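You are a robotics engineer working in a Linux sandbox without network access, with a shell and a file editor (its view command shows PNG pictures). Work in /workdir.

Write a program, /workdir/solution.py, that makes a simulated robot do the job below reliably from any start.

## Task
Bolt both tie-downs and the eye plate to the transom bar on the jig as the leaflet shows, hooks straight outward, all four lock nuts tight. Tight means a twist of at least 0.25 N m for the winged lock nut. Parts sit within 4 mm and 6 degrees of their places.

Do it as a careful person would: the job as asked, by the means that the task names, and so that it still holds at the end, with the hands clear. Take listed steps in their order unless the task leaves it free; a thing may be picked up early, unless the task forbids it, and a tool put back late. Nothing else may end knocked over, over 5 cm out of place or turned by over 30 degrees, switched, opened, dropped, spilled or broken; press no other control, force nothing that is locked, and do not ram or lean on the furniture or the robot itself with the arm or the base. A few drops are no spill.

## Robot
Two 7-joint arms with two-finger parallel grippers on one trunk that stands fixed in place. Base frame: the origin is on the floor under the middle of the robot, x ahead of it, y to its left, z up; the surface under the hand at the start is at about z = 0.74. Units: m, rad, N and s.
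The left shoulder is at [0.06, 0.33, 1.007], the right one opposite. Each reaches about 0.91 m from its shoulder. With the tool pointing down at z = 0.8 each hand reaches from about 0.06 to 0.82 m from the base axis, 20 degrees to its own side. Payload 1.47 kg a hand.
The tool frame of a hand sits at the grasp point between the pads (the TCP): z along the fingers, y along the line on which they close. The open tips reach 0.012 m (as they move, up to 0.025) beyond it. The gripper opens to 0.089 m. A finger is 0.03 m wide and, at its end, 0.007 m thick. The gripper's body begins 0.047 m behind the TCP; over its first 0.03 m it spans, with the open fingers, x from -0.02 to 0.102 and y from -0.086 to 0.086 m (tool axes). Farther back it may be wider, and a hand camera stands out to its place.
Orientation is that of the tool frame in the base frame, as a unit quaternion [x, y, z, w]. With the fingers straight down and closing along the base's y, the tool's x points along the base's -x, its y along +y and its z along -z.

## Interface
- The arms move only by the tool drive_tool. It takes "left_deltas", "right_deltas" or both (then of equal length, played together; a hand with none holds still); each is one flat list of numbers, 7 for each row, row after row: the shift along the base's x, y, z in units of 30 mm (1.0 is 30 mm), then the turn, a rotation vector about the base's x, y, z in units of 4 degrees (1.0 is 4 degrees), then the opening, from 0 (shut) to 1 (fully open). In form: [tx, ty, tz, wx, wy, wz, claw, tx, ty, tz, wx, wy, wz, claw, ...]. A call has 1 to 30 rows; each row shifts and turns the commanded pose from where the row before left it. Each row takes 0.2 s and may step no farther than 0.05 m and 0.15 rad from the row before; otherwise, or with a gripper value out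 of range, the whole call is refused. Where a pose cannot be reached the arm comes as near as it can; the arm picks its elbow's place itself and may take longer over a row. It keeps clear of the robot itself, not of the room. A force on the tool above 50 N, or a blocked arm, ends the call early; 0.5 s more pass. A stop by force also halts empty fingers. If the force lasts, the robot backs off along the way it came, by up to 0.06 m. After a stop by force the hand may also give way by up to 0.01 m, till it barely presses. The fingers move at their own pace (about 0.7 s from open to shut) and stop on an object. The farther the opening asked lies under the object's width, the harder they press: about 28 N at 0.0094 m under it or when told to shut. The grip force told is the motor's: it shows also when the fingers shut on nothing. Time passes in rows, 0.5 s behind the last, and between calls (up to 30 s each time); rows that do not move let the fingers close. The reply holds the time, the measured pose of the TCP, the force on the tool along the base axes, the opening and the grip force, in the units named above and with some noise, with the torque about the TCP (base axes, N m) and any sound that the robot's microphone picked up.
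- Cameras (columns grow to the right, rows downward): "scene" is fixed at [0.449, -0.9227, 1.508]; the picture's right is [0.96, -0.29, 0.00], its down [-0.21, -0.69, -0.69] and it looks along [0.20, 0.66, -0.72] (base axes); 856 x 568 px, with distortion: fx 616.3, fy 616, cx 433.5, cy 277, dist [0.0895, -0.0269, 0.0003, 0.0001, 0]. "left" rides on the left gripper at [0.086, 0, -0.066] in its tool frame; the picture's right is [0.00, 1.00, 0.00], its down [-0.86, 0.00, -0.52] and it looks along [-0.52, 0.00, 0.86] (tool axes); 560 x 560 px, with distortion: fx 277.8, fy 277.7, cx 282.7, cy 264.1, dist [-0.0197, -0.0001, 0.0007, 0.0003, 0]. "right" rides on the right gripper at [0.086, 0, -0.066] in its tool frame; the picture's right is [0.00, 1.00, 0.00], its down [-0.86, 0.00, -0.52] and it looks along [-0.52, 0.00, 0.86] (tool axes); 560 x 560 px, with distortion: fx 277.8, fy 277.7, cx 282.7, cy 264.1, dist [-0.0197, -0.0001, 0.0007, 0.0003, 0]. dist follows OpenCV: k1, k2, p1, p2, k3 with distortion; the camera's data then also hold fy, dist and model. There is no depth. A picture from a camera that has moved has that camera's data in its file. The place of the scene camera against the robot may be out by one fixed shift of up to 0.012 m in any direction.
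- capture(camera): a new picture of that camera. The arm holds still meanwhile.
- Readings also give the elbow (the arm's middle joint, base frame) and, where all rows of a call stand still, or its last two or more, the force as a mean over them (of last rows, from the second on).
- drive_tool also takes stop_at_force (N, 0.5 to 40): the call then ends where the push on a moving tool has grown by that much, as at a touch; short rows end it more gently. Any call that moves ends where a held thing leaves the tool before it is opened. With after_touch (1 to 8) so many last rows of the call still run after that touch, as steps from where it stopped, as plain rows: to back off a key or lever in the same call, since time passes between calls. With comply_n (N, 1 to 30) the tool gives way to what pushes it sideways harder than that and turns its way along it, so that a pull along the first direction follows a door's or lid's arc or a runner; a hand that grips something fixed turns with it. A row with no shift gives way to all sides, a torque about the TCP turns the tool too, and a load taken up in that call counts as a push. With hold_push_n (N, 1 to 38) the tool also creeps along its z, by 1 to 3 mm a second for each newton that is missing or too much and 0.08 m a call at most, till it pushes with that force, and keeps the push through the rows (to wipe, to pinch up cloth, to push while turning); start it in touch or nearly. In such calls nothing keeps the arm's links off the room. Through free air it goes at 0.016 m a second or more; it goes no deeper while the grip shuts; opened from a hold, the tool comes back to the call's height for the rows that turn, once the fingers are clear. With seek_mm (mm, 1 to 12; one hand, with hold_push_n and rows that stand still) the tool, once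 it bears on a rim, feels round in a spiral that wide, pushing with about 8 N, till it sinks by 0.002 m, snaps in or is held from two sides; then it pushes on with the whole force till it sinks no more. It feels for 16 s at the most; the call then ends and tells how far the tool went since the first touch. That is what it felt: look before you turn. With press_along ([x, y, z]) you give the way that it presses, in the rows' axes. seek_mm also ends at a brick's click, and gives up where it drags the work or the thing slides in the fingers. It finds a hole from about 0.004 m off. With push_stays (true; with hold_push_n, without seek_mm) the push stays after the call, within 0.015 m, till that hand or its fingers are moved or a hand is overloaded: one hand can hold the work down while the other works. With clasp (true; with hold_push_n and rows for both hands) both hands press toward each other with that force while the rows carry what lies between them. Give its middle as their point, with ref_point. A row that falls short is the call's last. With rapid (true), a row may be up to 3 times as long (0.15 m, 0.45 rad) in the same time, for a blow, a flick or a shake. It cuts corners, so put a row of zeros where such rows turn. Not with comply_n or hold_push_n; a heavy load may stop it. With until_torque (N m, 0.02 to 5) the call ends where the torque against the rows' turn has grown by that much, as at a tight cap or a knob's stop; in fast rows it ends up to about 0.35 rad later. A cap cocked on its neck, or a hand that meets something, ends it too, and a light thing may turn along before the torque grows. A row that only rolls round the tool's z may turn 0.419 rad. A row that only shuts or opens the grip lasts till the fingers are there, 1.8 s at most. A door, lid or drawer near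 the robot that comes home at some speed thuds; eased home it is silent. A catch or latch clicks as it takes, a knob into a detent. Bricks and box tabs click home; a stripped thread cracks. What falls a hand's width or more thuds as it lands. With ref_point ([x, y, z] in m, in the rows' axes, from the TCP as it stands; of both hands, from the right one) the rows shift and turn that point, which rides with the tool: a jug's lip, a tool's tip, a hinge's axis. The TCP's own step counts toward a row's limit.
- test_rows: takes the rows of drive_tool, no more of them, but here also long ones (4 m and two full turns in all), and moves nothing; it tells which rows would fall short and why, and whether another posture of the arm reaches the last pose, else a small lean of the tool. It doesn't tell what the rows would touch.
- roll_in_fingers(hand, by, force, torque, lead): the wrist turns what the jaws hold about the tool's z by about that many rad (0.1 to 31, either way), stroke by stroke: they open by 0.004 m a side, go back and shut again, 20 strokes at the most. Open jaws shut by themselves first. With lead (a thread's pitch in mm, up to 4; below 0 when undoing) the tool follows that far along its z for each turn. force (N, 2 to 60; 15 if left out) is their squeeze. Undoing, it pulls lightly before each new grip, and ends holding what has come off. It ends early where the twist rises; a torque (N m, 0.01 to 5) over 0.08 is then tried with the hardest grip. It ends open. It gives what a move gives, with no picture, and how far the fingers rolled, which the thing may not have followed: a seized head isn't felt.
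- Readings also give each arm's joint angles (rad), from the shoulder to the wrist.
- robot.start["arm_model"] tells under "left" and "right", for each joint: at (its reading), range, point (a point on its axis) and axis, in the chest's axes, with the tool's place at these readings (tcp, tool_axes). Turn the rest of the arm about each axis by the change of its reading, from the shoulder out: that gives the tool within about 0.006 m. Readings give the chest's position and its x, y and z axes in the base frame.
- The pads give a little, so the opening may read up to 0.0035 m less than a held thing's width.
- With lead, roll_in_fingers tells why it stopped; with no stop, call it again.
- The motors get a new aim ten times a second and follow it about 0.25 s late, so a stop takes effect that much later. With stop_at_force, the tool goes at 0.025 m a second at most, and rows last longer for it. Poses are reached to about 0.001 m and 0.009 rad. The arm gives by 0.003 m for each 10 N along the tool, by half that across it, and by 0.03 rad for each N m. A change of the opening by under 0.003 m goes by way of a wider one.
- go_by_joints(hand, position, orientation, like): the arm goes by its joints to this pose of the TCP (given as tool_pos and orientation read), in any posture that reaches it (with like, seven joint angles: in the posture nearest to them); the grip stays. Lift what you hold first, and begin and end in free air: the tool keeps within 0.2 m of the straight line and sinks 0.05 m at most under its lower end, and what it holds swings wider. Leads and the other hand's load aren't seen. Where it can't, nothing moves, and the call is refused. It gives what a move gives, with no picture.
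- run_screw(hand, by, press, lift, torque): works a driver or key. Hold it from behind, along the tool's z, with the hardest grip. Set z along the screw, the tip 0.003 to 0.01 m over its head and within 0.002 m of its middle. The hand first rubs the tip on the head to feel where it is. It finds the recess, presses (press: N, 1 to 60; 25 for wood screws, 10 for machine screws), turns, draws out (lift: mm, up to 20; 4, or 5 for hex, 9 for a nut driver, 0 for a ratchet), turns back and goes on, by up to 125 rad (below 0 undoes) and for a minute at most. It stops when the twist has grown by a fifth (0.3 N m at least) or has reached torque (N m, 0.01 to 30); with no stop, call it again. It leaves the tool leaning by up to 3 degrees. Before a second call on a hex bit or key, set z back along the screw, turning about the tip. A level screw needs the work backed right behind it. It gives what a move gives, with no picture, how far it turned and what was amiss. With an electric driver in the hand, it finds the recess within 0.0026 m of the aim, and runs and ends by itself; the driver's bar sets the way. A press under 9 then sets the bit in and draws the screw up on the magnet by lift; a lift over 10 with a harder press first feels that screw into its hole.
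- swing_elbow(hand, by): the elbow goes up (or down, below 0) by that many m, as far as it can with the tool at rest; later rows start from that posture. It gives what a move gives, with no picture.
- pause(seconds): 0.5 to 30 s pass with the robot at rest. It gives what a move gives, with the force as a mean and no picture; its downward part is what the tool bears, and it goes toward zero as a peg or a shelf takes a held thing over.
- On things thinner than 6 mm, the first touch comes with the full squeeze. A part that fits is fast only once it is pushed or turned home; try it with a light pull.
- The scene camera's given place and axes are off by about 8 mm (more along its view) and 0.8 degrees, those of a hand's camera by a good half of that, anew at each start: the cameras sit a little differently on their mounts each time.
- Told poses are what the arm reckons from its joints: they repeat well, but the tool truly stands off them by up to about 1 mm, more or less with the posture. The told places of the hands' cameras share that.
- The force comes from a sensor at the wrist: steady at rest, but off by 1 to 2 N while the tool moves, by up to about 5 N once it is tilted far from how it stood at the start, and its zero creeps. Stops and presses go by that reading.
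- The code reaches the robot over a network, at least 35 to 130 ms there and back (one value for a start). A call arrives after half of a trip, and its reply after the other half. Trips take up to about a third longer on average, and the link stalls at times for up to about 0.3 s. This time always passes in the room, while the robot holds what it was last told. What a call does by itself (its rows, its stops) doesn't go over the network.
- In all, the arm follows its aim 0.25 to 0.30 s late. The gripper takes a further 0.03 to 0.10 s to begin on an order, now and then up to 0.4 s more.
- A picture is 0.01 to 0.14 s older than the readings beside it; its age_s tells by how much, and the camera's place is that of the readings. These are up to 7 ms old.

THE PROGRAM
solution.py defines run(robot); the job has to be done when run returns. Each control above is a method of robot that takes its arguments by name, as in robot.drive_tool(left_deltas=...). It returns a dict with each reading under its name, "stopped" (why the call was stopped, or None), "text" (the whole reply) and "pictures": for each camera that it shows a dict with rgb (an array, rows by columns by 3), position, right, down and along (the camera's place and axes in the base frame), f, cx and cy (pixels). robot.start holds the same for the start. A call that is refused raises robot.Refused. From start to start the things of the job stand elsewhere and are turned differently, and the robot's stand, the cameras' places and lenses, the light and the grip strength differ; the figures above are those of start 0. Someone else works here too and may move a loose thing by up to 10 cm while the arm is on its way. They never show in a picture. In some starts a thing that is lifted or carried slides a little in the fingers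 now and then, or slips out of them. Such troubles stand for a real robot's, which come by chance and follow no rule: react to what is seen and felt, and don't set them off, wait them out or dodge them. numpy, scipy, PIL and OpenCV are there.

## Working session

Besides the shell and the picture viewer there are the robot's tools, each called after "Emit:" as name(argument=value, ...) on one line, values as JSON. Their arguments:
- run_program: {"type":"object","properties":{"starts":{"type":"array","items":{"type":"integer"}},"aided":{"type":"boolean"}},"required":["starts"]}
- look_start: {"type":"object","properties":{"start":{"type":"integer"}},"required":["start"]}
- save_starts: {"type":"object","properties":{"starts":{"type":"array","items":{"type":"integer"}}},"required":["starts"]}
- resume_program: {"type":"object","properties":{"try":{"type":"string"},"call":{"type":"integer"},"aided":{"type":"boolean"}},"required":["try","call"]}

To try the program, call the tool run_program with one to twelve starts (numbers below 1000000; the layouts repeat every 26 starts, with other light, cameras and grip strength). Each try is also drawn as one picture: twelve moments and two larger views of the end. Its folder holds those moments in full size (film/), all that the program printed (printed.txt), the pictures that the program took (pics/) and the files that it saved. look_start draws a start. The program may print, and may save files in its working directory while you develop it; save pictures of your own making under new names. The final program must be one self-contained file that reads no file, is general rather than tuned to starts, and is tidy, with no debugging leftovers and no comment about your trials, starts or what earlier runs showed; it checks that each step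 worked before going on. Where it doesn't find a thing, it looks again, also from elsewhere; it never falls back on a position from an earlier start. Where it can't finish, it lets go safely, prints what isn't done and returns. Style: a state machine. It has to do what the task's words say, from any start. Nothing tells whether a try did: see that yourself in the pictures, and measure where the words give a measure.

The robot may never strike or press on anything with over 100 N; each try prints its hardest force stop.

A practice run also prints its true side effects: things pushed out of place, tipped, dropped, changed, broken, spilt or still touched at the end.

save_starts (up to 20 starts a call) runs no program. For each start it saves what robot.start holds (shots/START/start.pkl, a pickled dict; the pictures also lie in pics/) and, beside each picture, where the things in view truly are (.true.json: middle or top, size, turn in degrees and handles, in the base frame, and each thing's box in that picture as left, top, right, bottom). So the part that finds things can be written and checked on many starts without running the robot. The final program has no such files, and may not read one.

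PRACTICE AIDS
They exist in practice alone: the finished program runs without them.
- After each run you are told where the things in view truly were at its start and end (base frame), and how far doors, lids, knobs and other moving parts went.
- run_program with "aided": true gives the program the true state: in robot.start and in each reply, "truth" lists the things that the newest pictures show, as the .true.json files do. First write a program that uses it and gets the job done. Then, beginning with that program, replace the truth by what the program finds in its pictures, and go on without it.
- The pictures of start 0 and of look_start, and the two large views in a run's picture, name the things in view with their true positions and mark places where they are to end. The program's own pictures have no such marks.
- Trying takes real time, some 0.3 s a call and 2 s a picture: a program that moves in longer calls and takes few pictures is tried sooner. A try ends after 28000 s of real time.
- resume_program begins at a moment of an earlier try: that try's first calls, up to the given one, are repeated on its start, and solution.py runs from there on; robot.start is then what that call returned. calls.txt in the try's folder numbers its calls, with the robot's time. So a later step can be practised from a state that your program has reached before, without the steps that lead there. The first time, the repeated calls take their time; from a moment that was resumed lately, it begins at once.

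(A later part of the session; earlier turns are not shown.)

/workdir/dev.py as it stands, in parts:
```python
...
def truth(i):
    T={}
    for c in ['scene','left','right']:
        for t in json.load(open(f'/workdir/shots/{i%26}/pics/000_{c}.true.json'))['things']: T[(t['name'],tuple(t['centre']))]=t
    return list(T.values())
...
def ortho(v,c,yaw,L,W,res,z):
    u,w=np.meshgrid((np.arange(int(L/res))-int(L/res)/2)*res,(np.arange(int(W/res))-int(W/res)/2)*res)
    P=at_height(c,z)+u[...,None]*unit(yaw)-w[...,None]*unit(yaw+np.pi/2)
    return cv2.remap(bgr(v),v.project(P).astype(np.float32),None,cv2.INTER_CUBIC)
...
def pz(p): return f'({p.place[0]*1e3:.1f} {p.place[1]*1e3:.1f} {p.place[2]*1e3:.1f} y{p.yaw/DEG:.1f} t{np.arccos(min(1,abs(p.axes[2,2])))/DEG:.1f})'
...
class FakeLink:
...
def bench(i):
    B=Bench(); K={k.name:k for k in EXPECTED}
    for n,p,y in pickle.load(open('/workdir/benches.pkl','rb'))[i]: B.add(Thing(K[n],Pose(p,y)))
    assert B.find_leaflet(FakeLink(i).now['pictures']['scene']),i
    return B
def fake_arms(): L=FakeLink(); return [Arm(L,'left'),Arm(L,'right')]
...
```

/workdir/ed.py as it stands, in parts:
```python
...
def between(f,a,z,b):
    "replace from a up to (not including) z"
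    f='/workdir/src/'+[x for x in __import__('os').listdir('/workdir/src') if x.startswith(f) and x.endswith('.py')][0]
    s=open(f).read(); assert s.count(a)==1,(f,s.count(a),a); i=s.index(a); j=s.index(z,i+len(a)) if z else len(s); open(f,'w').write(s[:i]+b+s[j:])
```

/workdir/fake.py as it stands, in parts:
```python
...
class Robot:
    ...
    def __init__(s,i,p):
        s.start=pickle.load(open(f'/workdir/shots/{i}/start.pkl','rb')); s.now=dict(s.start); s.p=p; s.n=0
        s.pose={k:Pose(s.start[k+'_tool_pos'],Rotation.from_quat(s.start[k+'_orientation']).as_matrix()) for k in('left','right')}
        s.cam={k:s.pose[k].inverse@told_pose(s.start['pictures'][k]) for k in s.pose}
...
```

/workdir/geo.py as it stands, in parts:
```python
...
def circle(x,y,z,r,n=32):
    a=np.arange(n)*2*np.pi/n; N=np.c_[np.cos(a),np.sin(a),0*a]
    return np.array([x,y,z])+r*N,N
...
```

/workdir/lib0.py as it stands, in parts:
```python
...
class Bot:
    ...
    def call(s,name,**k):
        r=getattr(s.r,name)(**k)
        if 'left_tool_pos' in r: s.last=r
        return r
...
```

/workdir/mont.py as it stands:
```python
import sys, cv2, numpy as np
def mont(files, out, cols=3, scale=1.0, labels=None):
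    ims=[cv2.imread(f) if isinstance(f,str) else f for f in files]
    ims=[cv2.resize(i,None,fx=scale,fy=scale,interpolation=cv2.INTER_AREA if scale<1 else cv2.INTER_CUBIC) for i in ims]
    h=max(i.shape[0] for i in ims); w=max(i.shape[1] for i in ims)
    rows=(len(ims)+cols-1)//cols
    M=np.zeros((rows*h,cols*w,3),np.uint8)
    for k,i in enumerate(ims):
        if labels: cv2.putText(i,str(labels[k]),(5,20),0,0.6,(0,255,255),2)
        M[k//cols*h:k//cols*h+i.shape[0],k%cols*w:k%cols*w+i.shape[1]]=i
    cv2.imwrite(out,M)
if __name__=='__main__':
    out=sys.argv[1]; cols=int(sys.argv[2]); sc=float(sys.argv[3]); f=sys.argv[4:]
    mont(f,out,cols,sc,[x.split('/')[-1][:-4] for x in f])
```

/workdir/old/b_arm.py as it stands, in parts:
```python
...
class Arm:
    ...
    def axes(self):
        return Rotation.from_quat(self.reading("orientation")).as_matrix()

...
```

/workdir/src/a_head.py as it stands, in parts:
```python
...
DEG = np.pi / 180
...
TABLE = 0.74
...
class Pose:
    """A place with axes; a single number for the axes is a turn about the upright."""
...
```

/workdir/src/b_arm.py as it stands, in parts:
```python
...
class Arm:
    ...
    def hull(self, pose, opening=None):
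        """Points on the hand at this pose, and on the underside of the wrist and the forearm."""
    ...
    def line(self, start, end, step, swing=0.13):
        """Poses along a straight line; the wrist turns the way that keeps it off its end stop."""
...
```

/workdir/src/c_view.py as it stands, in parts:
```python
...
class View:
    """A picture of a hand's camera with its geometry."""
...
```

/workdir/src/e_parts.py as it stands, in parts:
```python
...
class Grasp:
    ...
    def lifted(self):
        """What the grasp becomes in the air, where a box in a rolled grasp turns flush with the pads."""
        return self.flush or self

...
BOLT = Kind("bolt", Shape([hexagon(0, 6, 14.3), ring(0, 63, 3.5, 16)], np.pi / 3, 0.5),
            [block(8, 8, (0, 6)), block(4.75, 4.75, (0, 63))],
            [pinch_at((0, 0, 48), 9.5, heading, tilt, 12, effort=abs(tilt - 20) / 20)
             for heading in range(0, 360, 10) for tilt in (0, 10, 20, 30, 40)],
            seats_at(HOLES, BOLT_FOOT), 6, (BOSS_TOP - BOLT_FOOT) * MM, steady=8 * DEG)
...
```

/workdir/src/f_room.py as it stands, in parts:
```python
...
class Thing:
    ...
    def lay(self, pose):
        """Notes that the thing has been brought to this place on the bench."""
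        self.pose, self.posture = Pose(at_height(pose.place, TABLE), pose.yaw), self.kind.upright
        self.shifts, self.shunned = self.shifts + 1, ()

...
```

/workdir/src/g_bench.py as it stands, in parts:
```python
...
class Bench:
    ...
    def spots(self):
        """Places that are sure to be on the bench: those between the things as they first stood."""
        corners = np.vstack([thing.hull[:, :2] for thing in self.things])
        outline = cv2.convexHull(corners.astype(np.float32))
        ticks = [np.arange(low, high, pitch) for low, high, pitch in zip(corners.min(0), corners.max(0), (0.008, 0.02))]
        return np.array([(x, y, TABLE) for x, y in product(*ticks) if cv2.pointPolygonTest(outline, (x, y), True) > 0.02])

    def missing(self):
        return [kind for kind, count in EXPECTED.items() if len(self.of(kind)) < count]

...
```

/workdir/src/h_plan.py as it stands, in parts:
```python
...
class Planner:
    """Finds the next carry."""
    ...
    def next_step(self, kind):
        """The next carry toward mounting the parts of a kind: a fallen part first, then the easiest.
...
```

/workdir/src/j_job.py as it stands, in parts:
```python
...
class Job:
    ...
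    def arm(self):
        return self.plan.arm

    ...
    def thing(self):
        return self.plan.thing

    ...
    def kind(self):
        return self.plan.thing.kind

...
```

```bash
cd /workdir; export OMP_NUM_THREADS=1; cat > t10.py <<'E'
from dev import *
import dev
B=bench(int(sys.argv[1])); P=Planner(fake_arms(),B); B.spots
def d(p): return (f'{p.thing.kind.name} {p.arm.side[0]}{"D" if p.grasp.drags else ""}{np.arccos(min(1,-p.grasp.lifted.tool.axes[2,2]))/DEG:.0f}/{np.arcsin(abs(p.grasp.tool.axes[2,1]))/DEG:.0f}:{p.cost:.0f} '+pz(p.goal)) if p.thing else '--'
old=Planner.by_stages
def spy(s,thing,others,reserved=(),holding=None):
    r=old(s,thing,others,reserved,holding); print('   by_stages',thing.kind.name,pz(thing.pose),len(others),len(reserved),d(r)); return r
Planner.by_stages=spy
for k in range(4):
    p=P.next_step(BOLT); print('STEP',d(p),p.seat)
    if p.seat is not None: break
    p.thing.lay(p.goal)
E
python3 t10.py 21; tail -n +10 p.out
```

```text
   by_stages bar (827.3 -26.5 740.0 y81.2 t0.0) 23 4 bar rD45/0:40 (805.0 114.0 740.0 y94.9 t0.0)
   by_stages bar (827.3 -26.5 740.0 y81.2 t0.0) 22 4 bar r35/15:19 (805.0 -486.0 740.0 y29.9 t0.0)
   by_stages tie-down (744.5 -392.0 740.0 y-71.3 t0.0) 23 6 --
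   by_stages bar (827.3 -26.5 740.0 y81.2 t0.0) 22 4 bar r35/15:19 (741.0 -306.0 740.0 y44.9 t0.0)
   by_stages eye plate (818.0 -327.0 740.0 y177.5 t0.0) 23 7 --
   by_stages bar (827.3 -26.5 740.0 y81.2 t0.0) 22 4 bar rD45/0:40 (805.0 114.0 740.0 y94.9 t0.0)
   by_stages wing nut (705.9 -236.0 740.0 y13.6 t0.0) 23 3 wing nut r0/0:2 (605.0 -126.0 740.0 y-0.1 t0.0)
STEP wing nut r0/0:2 (605.0 -126.0 740.0 y-0.1 t0.0) None
   by_stages bar (827.3 -26.5 740.0 y81.2 t0.0) 23 4 bar rD45/0:40 (805.0 114.0 740.0 y94.9 t0.0)
   by_stages bar (827.3 -26.5 740.0 y81.2 t0.0) 22 4 bar r35/15:19 (805.0 -486.0 740.0 y29.9 t0.0)
   by_stages tie-down (744.5 -392.0 740.0 y-71.3 t0.0) 23 6 --
   by_stages bar (827.3 -26.5 740.0 y81.2 t0.0) 22 4 bar r35/15:19 (741.0 -306.0 740.0 y44.9 t0.0)
   by_stages eye plate (818.0 -327.0 740.0 y177.5 t0.0) 23 7 --
   by_stages wing nut (576.3 -192.3 740.0 y48.0 t0.0) 23 0 wing nut r0/0:3 (581.0 -186.0 740.0 y-0.1 t0.0)
STEP bolt l20/0:0 (735.5 104.7 753.6 y89.9 t0.0) 3
 7 | bol [win]r0:2>[bar]r20/15:9>r20:0 r20:0 l20:0 l20:0 | wid l20:0 l20:1 r20:1 l20:1 | bar r0:0 37s
19 | bol [eye]r0:3>[win]r10:2>[win]l0:4>[bar]r28/15:9>r20:0 r20:0 r20:0 r20:0 | wid r20:0 r20:0 l20:0 l20:1 | bar r0:0 60s
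 4 | bol [win]r30:4>[win]r0:2>[bar]l28/15:8>l20:0 l20:0 l20:0 l20:0 | wid l20:0 l20:0 l20:1 l20:1 | bar l28:2 48s
```

```bash
cd /workdir; export OMP_NUM_THREADS=1; cat > t11.py <<'E'
from dev import *
ims=[]
for i in (21,24,3,13,9,17):
    s=FakeLink(i).now; v=View(s['pictures']['scene'],np.zeros(6),Pose((0,0,0)),0.0)
    im=ortho(v,np.array([0.72,-0.05,TABLE]),-np.pi/2,1.8,0.9,0.003,TABLE)
    B=bench(i); px=lambda P:(int(300+(-(P[1])-0.05)/0.003),int(150-(P[0]-0.72)/0.003))
    for p in B.spots[::3]: cv2.circle(im,px(p),0,(0,255,0),-1)
    for h in('left','right'): cv2.circle(im,px(s[h+'_tool_pos']),4,(0,0,255),-1)
    for x in (0.4,0.5): cv2.line(im,px((x,-0.95)),px((x,-0.85)),(255,0,0),1)
    cv2.putText(im,str(i),(5,20),0,.7,(255,0,0),2); ims.append(im)
cv2.imwrite('view/b.png',np.vstack([np.hstack(ims[k:k+2]) for k in (0,2,4)]))
print([np.round([FakeLink(i).now['left_tool_pos'][:2],FakeLink(i).now['right_tool_pos'][:2]],2).ravel().tolist() for i in range(0,26,3)])
E
python3 t11.py
```

```text
[[0.48, 0.08, 0.58, -0.3], [0.45, 0.12, 0.41, -0.21], [0.47, 0.23, 0.44, -0.15], [0.41, 0.22, 0.42, -0.2], [0.41, 0.21, 0.45, -0.11], [0.39, 0.05, 0.41, -0.32], [0.44, 0.13, 0.42, -0.18], [0.41, 0.22, 0.44, -0.14], [0.46, 0.08, 0.38, -0.26]]
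```

View /workdir/view/b.png

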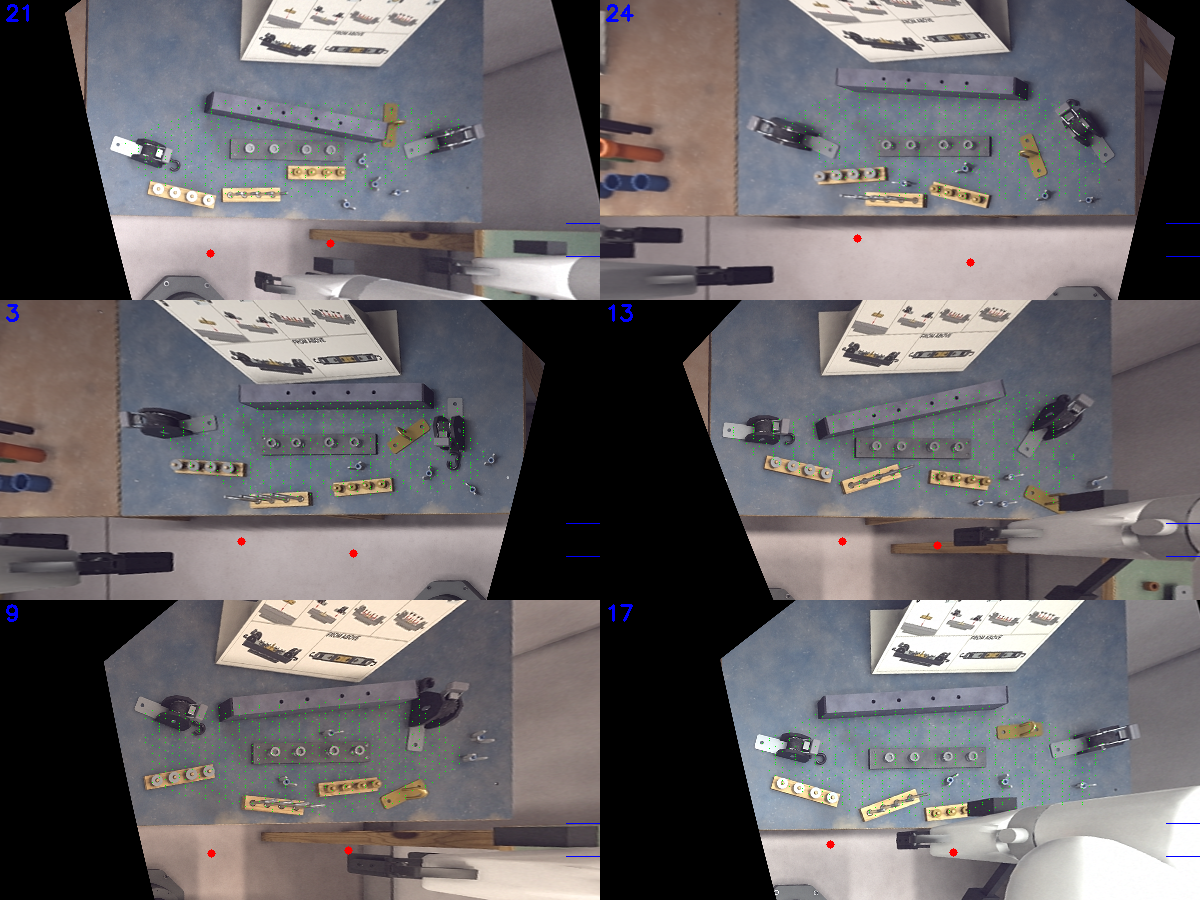

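```bash
cd /workdir; export OMP_NUM_THREADS=1; cat > t11.py <<'E'
from dev import *
import collections
N=collections.Counter()
for i in range(26):
    for t in truth(i): N[t['name']]+=1
print(N)
ims=[]
for i in range(26):
    s=FakeLink(i).now; v=View(s['pictures']['scene'],np.zeros(6),Pose((0,0,0)),0.0)
    r=0.005
    im=ortho(v,np.array([0.72,-0.05,TABLE]),-np.pi/2,1.6,0.6,r,TABLE)
    B=bench(i); px=lambda P:(int(160+(-(P[1])-0.05)/r),int(60-(P[0]-0.72)/r))
    c=np.vstack([t.hull[:,:2] for t in B.things]); cv2.rectangle(im,px(c.min(0)+0.025),px(c.max(0)-0.025),(0,255,0),1)
    cv2.putText(im,str(i),(5,20),0,.6,(255,0,0),2); ims.append(im)
ims+= [ims[0]*0]*2
cv2.imwrite('view/b.png',np.vstack([np.hstack(ims[k:k+4]) for k in range(0,28,4)]))
E
python3 t11.py
```

```text
Counter({'short hex bolt': 104, 'wide backing washer': 104, 'small gold washer': 104, 'retractable tie-down': 52, 'transom bar': 26, 'gold eye plate': 26})
```

View /workdir/view/b.png

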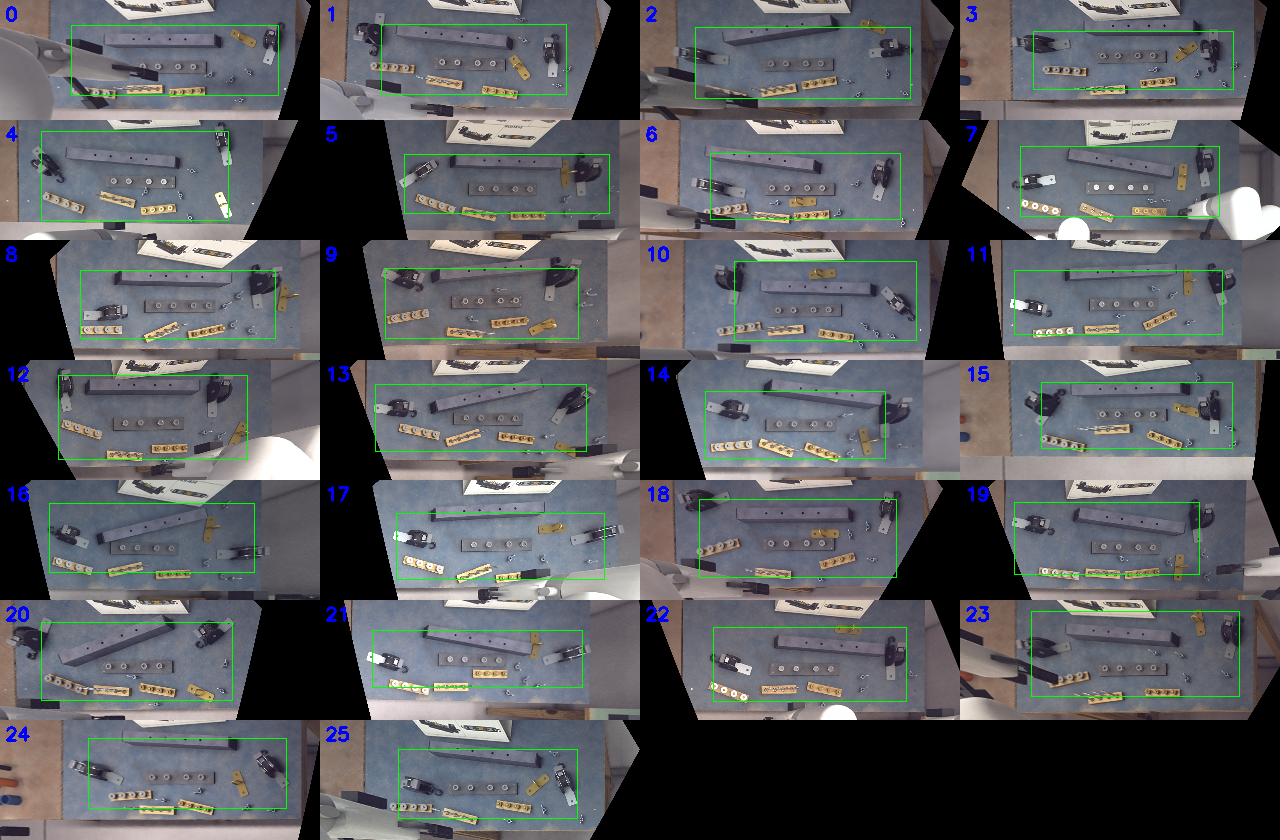

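```bash
cd /workdir; export OMP_NUM_THREADS=1; cat > e1.py <<'E'
from ed import *
between('g_','''        """Places that are sure to be on the bench''','''    def missing(self)''','''        """Places that are sure to be on the bench: those well within the bounds of the things as they first stood."""
        corners = np.vstack([thing.hull[:, :2] for thing in self.things])
        lows, highs = corners.min(0) + (0.025, 0.04), corners.max(0) - (0.025, 0.04)
        return np.array([(x, y, TABLE) for x, y in product(*map(np.arange, lows, highs, (0.008, 0.02)))])

''')
E
cat ed.py; python3 e1.py; sed -n '/def spots/,/def missing/p' src/g_bench.py; (timeout 500 python3 t2.py BOLT WIDE BAR EYE TIE 21 24 3 13 > p.out 2>&1 &) ; cat src/i_moves.py
```

```text
def sub(f,a,b):
    f='/workdir/src/'+[x for x in __import__('os').listdir('/workdir/src') if x.startswith(f) and x.endswith('.py')][0] if '/' not in f else f
    s=open(f).read(); assert s.count(a)==1,(f,s.count(a),a); open(f,'w').write(s.replace(a,b))
def between(f,a,z,b):
    "replace from a up to (not including) z"
    f='/workdir/src/'+[x for x in __import__('os').listdir('/workdir/src') if x.startswith(f) and x.endswith('.py')][0]
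    s=open(f).read(); assert s.count(a)==1,(f,s.count(a),a); i=s.index(a); j=s.index(z,i+len(a)) if z else len(s); open(f,'w').write(s[:i]+b+s[j:])
    def spots(self):
        """Places that are sure to be on the bench: those well within the bounds of the things as they first stood."""
        corners = np.vstack([thing.hull[:, :2] for thing in self.things])
        lows, highs = corners.min(0) + (0.025, 0.04), corners.max(0) - (0.025, 0.04)
        return np.array([(x, y, TABLE) for x, y in product(*map(np.arange, lows, highs, (0.008, 0.02)))])

    def missing(self):
# ---------------------------------------------------------------- moves with an eye on the bench

CRUISE = TABLE + 0.08
SLIDE = 12 * MM


def camera_over(point, heading, height, tilt=CAMERA_DOWN):
    """The tool's pose that aims the camera at the point from that far away."""
    axes = attitude(heading, tilt)
    return Pose(point - axes @ (CAMERA_AXIS * height + CAMERA_PLACE), axes)


def gaze(arm, point, heading, height, tilt):
    """Like camera_over, with as much of the tilt as leaves the wrist bent."""
    while arm.bend(tool := camera_over(point, heading, height, tilt)) < 0.15 and tilt > 0:
        tilt -= 3 * DEG
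    return tool


def travel(arm, goal, obstacles, load=np.zeros((0, 3))):
    """Goes over everything in between to the goal, or to as low above it as there is room. Returns whether it arrived.

    load holds a carried part's points in the tool's frame; room is left for it to slide down in the fingers.
    """
    load = np.vstack([load, load - SLIDE * arm.aim.axes[2]])

    def hull(pose):
        return np.vstack([arm.hull(pose), pose.carry(load)])

    while obstacles.clearance(hull(arm.within_reach(goal))) < 4 * MM:
        goal = goal + 5 * MM * UP
    ends = [arm.aim, arm.within_reach(goal)]
    lows = [hull(pose)[:, 2].min() for pose in ends]
    floor = CRUISE if apart(arm.aim.place, goal.place) > 0.06 else min(lows)
    for height in floor + np.arange(0, 0.16, 0.015):
        up, over = (arm.within_reach(pose + max(0.0, height - low) * UP, 2 * MM) for pose, low in zip(ends, lows))
        if all(obstacles.clearance(hull(pose)) > 9 * MM for pose in arm.line(up, over, 0.015)):
            break
    poses = [arm.aim]
    for station in (up, over, ends[1]):
        if np.linalg.norm(station.place - poses[-1].place) > MM or station is over:
            poses += arm.line(poses[-1], station, 0.02 if station is not over else 0.04) + [station]
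    if stopped := arm.follow(poses[1:] + [ends[1]] * 2):
        raise Trouble(f"the {arm.side} arm was stopped on its way: {stopped}")
    miss = arm.aim.inverse @ arm.pose
    if np.linalg.norm(miss.place) > 2.5 * MM or np.linalg.norm(rotvec(miss.axes)) > 0.7 * DEG:
        dbg("resync", miss.place / MM, rotvec(miss.axes) / DEG)  #D
        arm.aim = arm.pose
        arm.move(ends[1], rest=3)
    arrived = np.linalg.norm(arm.pose.place - ends[1].place) < 6 * MM
    if not arrived:
        arm.aim = arm.pose
    return arrived


def way_out(arm, load, overhangs, obstacles):
    """The shortest level shift after which the hand and its load can rise past what hangs over the bench."""
    points = np.vstack([arm.hull(arm.aim), arm.aim.carry(load)])
    points = points[points[:, 2] < obstacles.top + 0.01]
    for distance, angle in product(np.arange(0, 0.111, 0.01), np.arange(0, 360, 30) * DEG):
        shift = distance * unit(angle)
        if overhangs.clearance(upward(points + shift)) > 2 * MM and (not distance or (
                arm.spare(arm.aim + shift) > 0
                and all(obstacles.clearance(points + share * shift) > 0 for share in np.arange(1, 6) / 5))):
            return shift
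    raise Trouble("there is no way out from under the mounted parts")


def lower(arm, goal, force, step, point=None):
    """Comes down to the goal in stages, each of which makes up for what the joints' friction left over before.

    Given a point in the tool's frame, it goes on until that point stands right. Returns whether it touched.
    """
    gap, correction = arm.aim.place[2] - goal.place[2], Pose((0, 0, 0))
    for left in np.array([5, 2.5, 0] + ([] if point is None else [-0.2, -0.4, -0.6])) * MM:
        target = goal + min(left, gap) * UP
        if arm.move(target @ correction, step=step, rest=1, stop_at_force=force):
            return True
        if point is not None:  #D
            dbg("  stage", left / MM, (arm.pose.carry(point) - target.carry(point)) / MM, rotvec(arm.pose.axes @ target.axes.T) / DEG)  #D
        if left <= 0 and (point is None or apart(arm.pose.carry(point), target.carry(point)) < 0.5 * MM):
            break
        if np.linalg.norm((correction @ arm.pose.inverse @ target).place) < 3.5 * MM:
            correction = correction @ arm.pose.inverse @ target
    return False


class Fork:
    """The half-open fingers as a loose wrench on a nut's wings. It leans outward as far as the arm's length asks.

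    The headings of the fingers and of the wings count from the outward direction; the nut goes on as they fall.
    """
    GAP, WIDE_GAP, WING, LEAD = 11 * MM, 18 * MM, 4.3 * MM, 1.5875 * MM
    FIRST, LAST = 150 * DEG, -100 * DEG

    def __init__(self, arm, nut):
        self.arm, self.foot = arm, nut.place
        self.outward = arm.outward(nut.place)
        self.heading, self.wings = arm.spin(arm.aim), nut.yaw - self.outward
        self.turns, self.zero, self.engaged = 0.0, 0.0, False
        for self.lean in np.arange(0, 26, 2) * DEG:
            if arm.spare(self.pose(0.0, False)) > 8 * MM:
                break

    @property
    def twist(self):
        return self.arm.twist - self.zero

    def pose(self, heading, engaged):
        """The tool's pose, with the finger tips between the hub and the wings' tops, or else above the wings."""
        axes = turn(-self.lean * unit(self.outward + np.pi / 2)) @ attitude(self.outward + heading)
        middle = self.foot + (18 * MM - self.turns * self.LEAD) * UP
        tips = -4 * MM + 8 * MM * self.lean if engaged else 8 * MM + 22 * MM * self.lean
        return Pose(middle - axes[:, 2] * (tips + tip_reach(self.GAP)), axes)

    def arc(self, end, step=0.41):
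        headings = np.linspace(self.heading, end, 2 + int(abs(end - self.heading) / step))
        self.heading = end
        return [self.pose(heading, self.engaged) for heading in headings]

    def way_out(self):
        """The poses that take the fingers off the wings and above them."""
        poses = self.arc(self.wings) if self.engaged else [self.arm.aim]
        self.arm.opening, self.engaged = self.WIDE_GAP, False
        return poses[1:] + self.arm.line(poses[-1], self.pose(self.heading, False), 0.02)

    def engage(self):
        """Goes back over the wings and down on them. Returns whether they have come between the fingers."""
        poses = self.way_out()
        self.wings = self.FIRST - (self.FIRST - self.wings) % np.pi
        poses += self.arc(self.wings)
        if stopped := self.arm.follow(poses + poses[-1:]):
            raise Trouble(f"the fingers were stopped above the nut: {stopped}")
        goal = self.pose(self.heading, True)
        self.arm.move(goal, step=4 * MM, stop_at_force=4)
        self.zero, self.engaged = self.arm.twist, self.arm.pose.place[2] < goal.place[2] + 3.5 * MM
        return self.engaged

    def turn_to(self, end, step, rest=0, **options):
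        """Turns the nut along, and notes where its wings then stand. Returns why it stopped early, or None.

        That a wing leaves one of the loose fingers ends the turn too, but means nothing.
        """
        arm, poses, stopped = self.arm, self.arc(end, step), None
        arm.opening = self.GAP
        with suppress(Slip):
            stopped = arm.follow(poses + poses[-1:] * rest, **options)
        self.heading = arm.spin(arm.aim)
        wings = min(self.wings, arm.spin(arm.pose) + (arm.width - self.WING) / 0.03)
        self.turns, self.wings = self.turns + (self.wings - wings) / (2 * np.pi), wings
        return stopped
```

```bash
cd /workdir; cat src/j_job.py | sed -n 1,330p
```

```text
# ---------------------------------------------------------------- the job


class State(Enum):
    SURVEY = auto()
    SEARCH = auto()
    CHOOSE = auto()
    REVIEW = auto()
    APPROACH = auto()
    LOCATE = auto()
    DRAG = auto()
    PICK = auto()
    SET_DOWN = auto()
    ALIGN = auto()
    INSERT = auto()
    CHECK_BOLT = auto()
    STRAIGHTEN = auto()
    CHECK = auto()
    THREAD = auto()
    RUN_DOWN = auto()
    TIGHTEN = auto()
    RECOVER = auto()
    FINISH = auto()
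    DONE = auto()


OVERVIEW_YS = {"left": (0.42, 0.17), "right": (-0.55, -0.31, -0.07)}
VANTAGES = ((0.61, 0.41), (0.76, 0.29), (0.66, 0.34), (0.56, 0.29))  # the camera's x, and its height over the bench
LOOKS = (((-70, 10), (0, 31), (70, 10), (145, 5)), ((110, 0), (0, 0), (-110, 0), (-150, 5)))  # swings and tilts
SEARCH_OFFSETS = [0.19 * unit(angle * DEG) for angle in (90, 270, 150, 210, 30, 330)] + [(0, y, 0) for y in (0.4, -0.4)]
NUDGES = [np.zeros(3)] * 2 + [2.2 * MM * unit(angle * DEG) for angle in (0, 180, 60, 240, 300, 120)]
FAINT, FAIR, SURE = 0.3, 0.45, 0.6  # shares of a thing's edges that a picture confirms
SNUG, TIGHT = 0.15, 0.42  # N m
FEWEST_TURNS, MOST_TURNS = 4.7, 9.0
PATIENCE = 16  # setbacks after which no new carry is begun


class Job:
    """The state machine: each state is a method that returns the next state."""

    def __init__(self, link):
        self.link = link
        self.arms = [Arm(link, "left"), Arm(link, "right")]
        self.bench = Bench()
        self.planner = Planner(self.arms, self.bench)
        self.state = State.SURVEY
        self.plan = Plan()
        self.held = None
        self.fork = None
        self.just_found = None
        self.tried = False
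        self.reviewed = True
        self.unchecked = []
        self.clear_at = 0.0
        self.misses = 0
        self.searches = 0
        self.setbacks = 0
        self.faults = []

    def run(self):
        while self.state is not State.DONE:
            checkpoint(self, self.state.name)  #D
            try:
                self.state = getattr(self, self.state.name.lower())()
            except (Trouble, ValueError, cv2.error) as trouble:
                dbg(traceback.format_exc()[-700:], show=True) if not isinstance(trouble, Trouble) else None  #D
                self.state = self.setback(trouble, State.RECOVER)
        undone = [f"{count} x {kind.name} not mounted" for kind in LEAFLET_ORDER
                  if (count := len(self.bench.free_seats(kind)))] + self.faults
        print("not done: " + ", ".join(undone) if undone else "done: all parts are mounted and all four nuts are tight")

    def setback(self, reason, remedy):
        """Tells what went wrong. Returns the state that deals with it, unless too much has gone wrong."""
        print(f"{self.state.name.lower()}: {reason}")
        dbg("SETBACK", self.state.name, reason)  #D
        self.setbacks += 1
        if self.state is State.FINISH:
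            return State.DONE
        return remedy if self.setbacks <= PATIENCE + 4 else State.FINISH

    @property
    def arm(self):
        return self.plan.arm

    @property
    def thing(self):
        return self.plan.thing

    @property
    def kind(self):
        return self.plan.thing.kind

    def nearest_arm(self, point):
        return min(self.arms, key=lambda arm: apart(arm.shoulder, point) - 0.1 * (arm is self.arm))

    def reach(self, arm, goal):
        """Takes the arm and what it holds to the goal. Returns whether it got there."""
        if self.held and arm is self.arm:
            obstacles = Obstacles(self.bench.besides(self.thing) + self.bench.leaflet)
            return travel(arm, goal, obstacles, self.held.carry(self.kind.hull))
        return travel(arm, goal, Obstacles(self.bench.things))

    def park(self, arm):
        """Takes an arm home, and there back into its plain posture."""
        self.reach(arm, arm.home)
        arm.go_by_joints(arm.home)

    def go(self, arm, goal):
        """Like reach, with the other arm out of the way, and by way of home where the posture hinders."""
        for other in self.arms:
            if other is not arm and apart(other.aim.place, other.home.place) > 0.01:
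                self.park(other)
        if arm.askew and not self.held or not self.reach(arm, goal):
            dbg("askew", arm.reading("joint angles"), pz(arm.pose), pz(goal))  #D
            self.park(arm)
            if not self.reach(arm, goal):
                raise Trouble(f"the {arm.side} arm did not get to where it was sent")
        if self.held:
            self.check_hold()

    def check_hold(self):
        self.thing.pose = self.arm.pose @ self.held
        if not self.arm.holds:
            raise Trouble(f"the {self.kind.name} is not in the fingers")

    # ------------------------------------------------------------ finding

    def look(self, arm, pose):
        self.go(arm, pose)
        return arm.picture()

    def overview(self, arm, x, height):
        """Pictures of the arm's side of the bench."""
        views = [self.look(arm, camera_over(np.array([x, y, TABLE]), 0.0, height)) for y in OVERVIEW_YS[arm.side]]
        self.park(arm)
        return views

    def survey(self):
        """Finds how the cameras sit on their mounts, and where the things are."""
        views = []
        for arm in self.arms:
            arm.go_by_joints(arm.home)
        for arm in self.arms:
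            high = self.overview(arm, *VANTAGES[0])
            middle = np.array([0.66, (0.27 + 0.08 * (self.setbacks % 3)) * arm.sign, TABLE])
            low = [self.look(arm, camera_over(middle, heading * DEG, 0.25, tilt * DEG))
                   for heading, tilt in ((0, 35), (80, 0), (0, 0), (-80, 0))]
            arm.mount, agreeing = solve_mount(high + low, middle)
            dbg("mount", arm.mount[:3] / MM, arm.mount[3:] / DEG, agreeing)  #D
            if agreeing < 200:
                return self.setback(f"the {arm.side} camera sees too little of the bench's grain", State.SURVEY)
            views += high
        self.bench.take_stock(views)
        return State.SEARCH

    def search(self):
        """Looks over the bench for what is missing, each time from other places."""
        for _ in VANTAGES:
            if not self.bench.missing():
                break
            dbg("missing", [kind.name for kind in self.bench.missing()], show=True)  #D
            self.searches += 1
            vantage = VANTAGES[self.searches % len(VANTAGES)]
            self.bench.take_stock([view for arm in self.arms for view in self.overview(arm, *vantage)])
        if missing := self.bench.missing():
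            return self.setback("not found: " + ", ".join(kind.name for kind in missing), State.FINISH)
        if not (self.bench.find_leaflet(self.link.robot.start["pictures"]["scene"])
                or self.bench.find_leaflet(self.link.call("capture", camera="scene")["pictures"]["scene"])):
            self.bench.fence_off()
        dbg("leaflet", [pz(thing.pose) for thing in self.bench.leaflet])  #D
        return State.CHOOSE

    def review(self):
        self.bench.review([view for arm in self.arms for view in self.overview(arm, *VANTAGES[0])])
        self.reviewed = True
        return State.CHOOSE

    def choose(self):
        """Plans the next carry. The bar waits for a look at each bolt, and a need for room for one at the bench."""
        kind = next((kind for kind in LEAFLET_ORDER if self.bench.waiting(kind)), None)
        if kind is None or self.setbacks > PATIENCE or any(thing.shifts > PATIENCE / 2 for thing in self.bench.things):
            return State.FINISH
        self.misses, self.tried = 0, False
        if kind is BAR and self.unchecked:
            bolt = self.unchecked.pop()
            self.plan = Plan(0.0, bolt, self.nearest_arm(bolt.pose.place), None, bolt.pose, bolt.seat)
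            return State.CHECK_BOLT
        self.plan = self.planner.next_step(kind)
        if not self.reviewed and (kind is BAR or self.plan.seat is None):
            return State.REVIEW
        if self.plan.thing is None:
            hope = any(thing.shunned for thing in self.bench.things)
            for thing in self.bench.things:
                thing.shunned = ()
            return self.setback(f"no way is left to mount the {kind.name}", State.CHOOSE if hope else State.FINISH)
        self.reviewed = self.reviewed and self.plan.seat is None
        self.unchecked = [bolt for bolt in self.bench.of(BOLT) if bolt.seat is not None]
        dbg("-----", self.kind.name, self.plan.seat, self.arm.side, pz(self.plan.grasp.tool), self.plan.cost, pz(self.plan.goal))  #D
        return State.APPROACH

    def hover_pose(self):
        """The tool's pose above the grasp, with the finger tips clear of the thing."""
        tool = backed(self.thing.pose @ self.plan.grasp.tool, self.plan.grasp.inward)
        return tool + max(0.035, self.thing.hull[:, 2].max() + 0.014 - self.arm.hull(tool)[:, 2].min()) * UP

    def lookout(self, hover):
        """Where the camera has a good look at the thing: at the hover pose itself if it can."""
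        grasp, heading = self.plan.grasp, lean_and_heading(hover.axes)[1]
        if grasp.inward or grasp.tool.axes[2, 0] < -0.1:
            return gaze(self.arm, self.thing.middle, heading, 0.17, 15 * DEG)
        behind = (hover.place - self.thing.middle) @ unit(heading)
        return backed(hover, behind) if behind > 0.03 else hover

    def approach(self):
        """Goes over the thing and makes sure that it is still there."""
        arm, thing, shape = self.arm, self.thing, self.kind.shape
        arm.grip(self.plan.grasp.width + self.plan.grasp.room)
        hover, lookout = self.hover_pose(), None
        if not thing.fallen:
            view = self.look(arm, lookout := self.lookout(hover))
            angle = 0.0 if thing.rack else min(shape.period / 2, max(4 * DEG, 5 * MM / shape.span))
            pose, support = self.bench.pinpoint(view, shape.edges, thing.pose, on_level(6 * MM, angle),
                                                [thing.rack] if thing.rack else [])
            dbg("hover", pz(thing.pose), pz(pose), support, err(self.kind, pose))  #D
            if support < FAIR and thing is not self.just_found:
                return self.setback(f"the {self.kind.name} is not where it was seen", State.LOCATE)
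            thing.pose = pose if support > FAIR else thing.pose
        if lookout is not hover:
            self.go(arm, self.hover_pose())
        self.just_found, self.tried = None, True
        return State.DRAG if self.plan.grasp.drags else State.PICK

    def look_around(self, offset=(0, 0, 0), looks=LOOKS[0]):
        """Looks from four sides at the bench near the thing's last place. Returns whether it lies there."""
        middle = at_height(self.thing.middle + offset, TABLE)
        arm = self.nearest_arm(middle)
        views = [self.look(arm, gaze(arm, middle, arm.outward(middle) + swing * DEG, 0.25, tilt * DEG))
                 for swing, tilt in looks]
        return self.bench.find_again(self.thing, views, middle, 0.14, self.kind.postures)

    def locate(self):
        """Finds the thing anew, ever farther from its last place. If it has not moved, it will be taken another way."""
        thing, before = self.thing, self.thing.pose
        offsets = [offset for offset in SEARCH_OFFSETS if (np.abs(before.place + offset - BENCH_MIDDLE)[:2] < BENCH_REACH).all()]
        if not (any(self.look_around(looks=looks) for looks in LOOKS) or any(map(self.look_around, offsets))):
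            return self.setback(f"the {self.kind.name} is not to be found", State.FINISH)
        dbg("located", self.kind.name, pz(before), pz(thing.pose), self.kind.postures.index(thing.posture), err(self.kind, thing.pose), show=True)  #D
        if apart(thing.pose.place, before.place) > 4 * MM or np.abs(thing.pose.axes - before.axes).max() > 0.1:
            thing.shunned = ()
        elif self.tried and self.plan.grasp in thing.posture.grasps:
            thing.shunned, thing.doubts = (*thing.shunned, self.plan.grasp), (*thing.doubts, before.place)
        self.bench.notice_seat(thing)
        self.just_found = thing
        return State.CHOOSE

    # ------------------------------------------------------------ taking and leaving

    def drag(self):
        """Hooks the finger tips into two of the bar's holes and slides it along the bench."""
        arm, thing, grasp = self.arm, self.thing, self.plan.grasp
        rim = thing.pose @ grasp.tool + HOOKED * MM * UP
        if lower(arm, rim + 3 * MM * UP, 5, 4 * MM):
            raise Trouble("the fingers met something above the bar")
        arm.move(arm.aim - 0.011 * UP, step=MM, stop_at_force=5)
        dbg("hooked", (arm.pose.place - rim.place) / MM, arm.reading("ft_force"))  #D
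        if arm.pose.place[2] > rim.place[2] - 2.5 * MM:
            raise Trouble("the finger tips did not find the bar's holes")
        pressed = arm.pose.place - (thing.pose @ grasp.tool).place - 4.5 * MM * UP
        arm.move(*(pose @ grasp.tool + pressed for pose in slide_path(thing.pose, self.plan.goal, 4)),
                 step=0.004, stop_at_force=28)
        thing.lay(arm.pose @ grasp.tool.inverse)
        dbg("dragged", pz(thing.pose), pz(self.plan.goal), arm.reading("ft_force"))  #D
        arm.move(arm.aim + 0.03 * UP, step=0.01)
        return State.CHOOSE

    def pick(self):
        arm, thing, grasp = self.arm, self.thing, self.plan.grasp
        tool = thing.pose @ grasp.tool
        if grasp.inward:
            low = tool + 3 * MM * UP
            if arm.move(backed(low, grasp.inward), low, step=5 * MM, stop_at_force=5):
                raise Trouble(f"the fingers met something on their way to the {self.kind.name}")
        if not lower(arm, tool, 5, 4 * MM) and grasp.sink:
            arm.move(arm.aim - grasp.sink * UP, step=0.5 * MM, stop_at_force=3)
        dbg("down", (arm.pose.place - tool.place) / MM)  #D
        if arm.pose.place[2] > tool.place[2] + (4.5 if self.kind.large else 2.5) * MM:
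            raise Trouble(f"the fingers met something on their way down to the {self.kind.name}")
        if grasp.sink:
            arm.grip(grasp.width + 0.5 * MM)
        arm.grip(grasp.width - grasp.squeeze)
        dbg("grip", arm.width / MM, grasp.width / MM, arm.reading("ft_force"), arm.reading("grip_force"))  #D
        if not (arm.holds and grasp.lifted.width - 3.5 * MM < arm.width < grasp.width + 3 * MM):
            raise Trouble(f"the fingers did not close on the {self.kind.name}")
        self.held = grasp.held(thing.pose.inverse @ arm.pose)
        self.clear_at = self.kind.entry + 2 * MM
        if thing.loose:
            self.draw_out()
        arm.move(arm.aim + 0.025 * UP, step=0.005)
        dbg("lifted", arm.width / MM, err(self.kind, arm.pose @ self.held, arm))  #D
        self.check_hold()
        return State.SET_DOWN if self.plan.seat is None else State.ALIGN

    def draw_out(self):
        """Takes the part in hand out from under anything that hangs over it."""
        arm = self.arm
        shift = way_out(arm, self.held.carry(self.kind.hull), Obstacles(self.bench.mounted[1:]),
                        Obstacles(self.bench.besides(self.thing)))
        dbg("way out", shift / MM)  #D
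        if shift.any() and arm.move(arm.aim + 3 * MM * UP, arm.aim + 3 * MM * UP + shift, step=0.005, stop_at_force=12):
            raise Trouble(f"the {self.kind.name} is caught under a mounted part")

    def release(self):
        """Lets go and rises until the fingers are clear of the part and of the bolts."""
        arm = self.arm
        self.thing.pose, self.thing.rack, self.held = arm.pose @ self.held, None, None
        arm.grip(arm.width + 7 * MM)
        top = max(self.thing.hull[:, 2].max(), TABLE + BOLT_TOP * MM if self.plan.seat is not None else 0)
        arm.move(arm.aim + max(0.025, top + 0.014 - arm.hull(arm.aim)[:, 2].min()) * UP, step=0.012)

    def set_down(self):
        arm, rest = self.arm, self.plan.goal @ self.held.inverse
        self.go(arm, rest + 0.022 * UP)
        arm.move(rest - 9 * MM * UP, step=2 * MM, stop_at_force=3 + self.kind.weight)
        dbg("set down", pz(arm.pose @ self.held), arm.reading("ft_force"))  #D
        self.release()
        after = State.LOCATE if self.thing.fallen else State.CHOOSE
        self.thing.lay(self.thing.pose)
        return after

    # ------------------------------------------------------------ mounting
```

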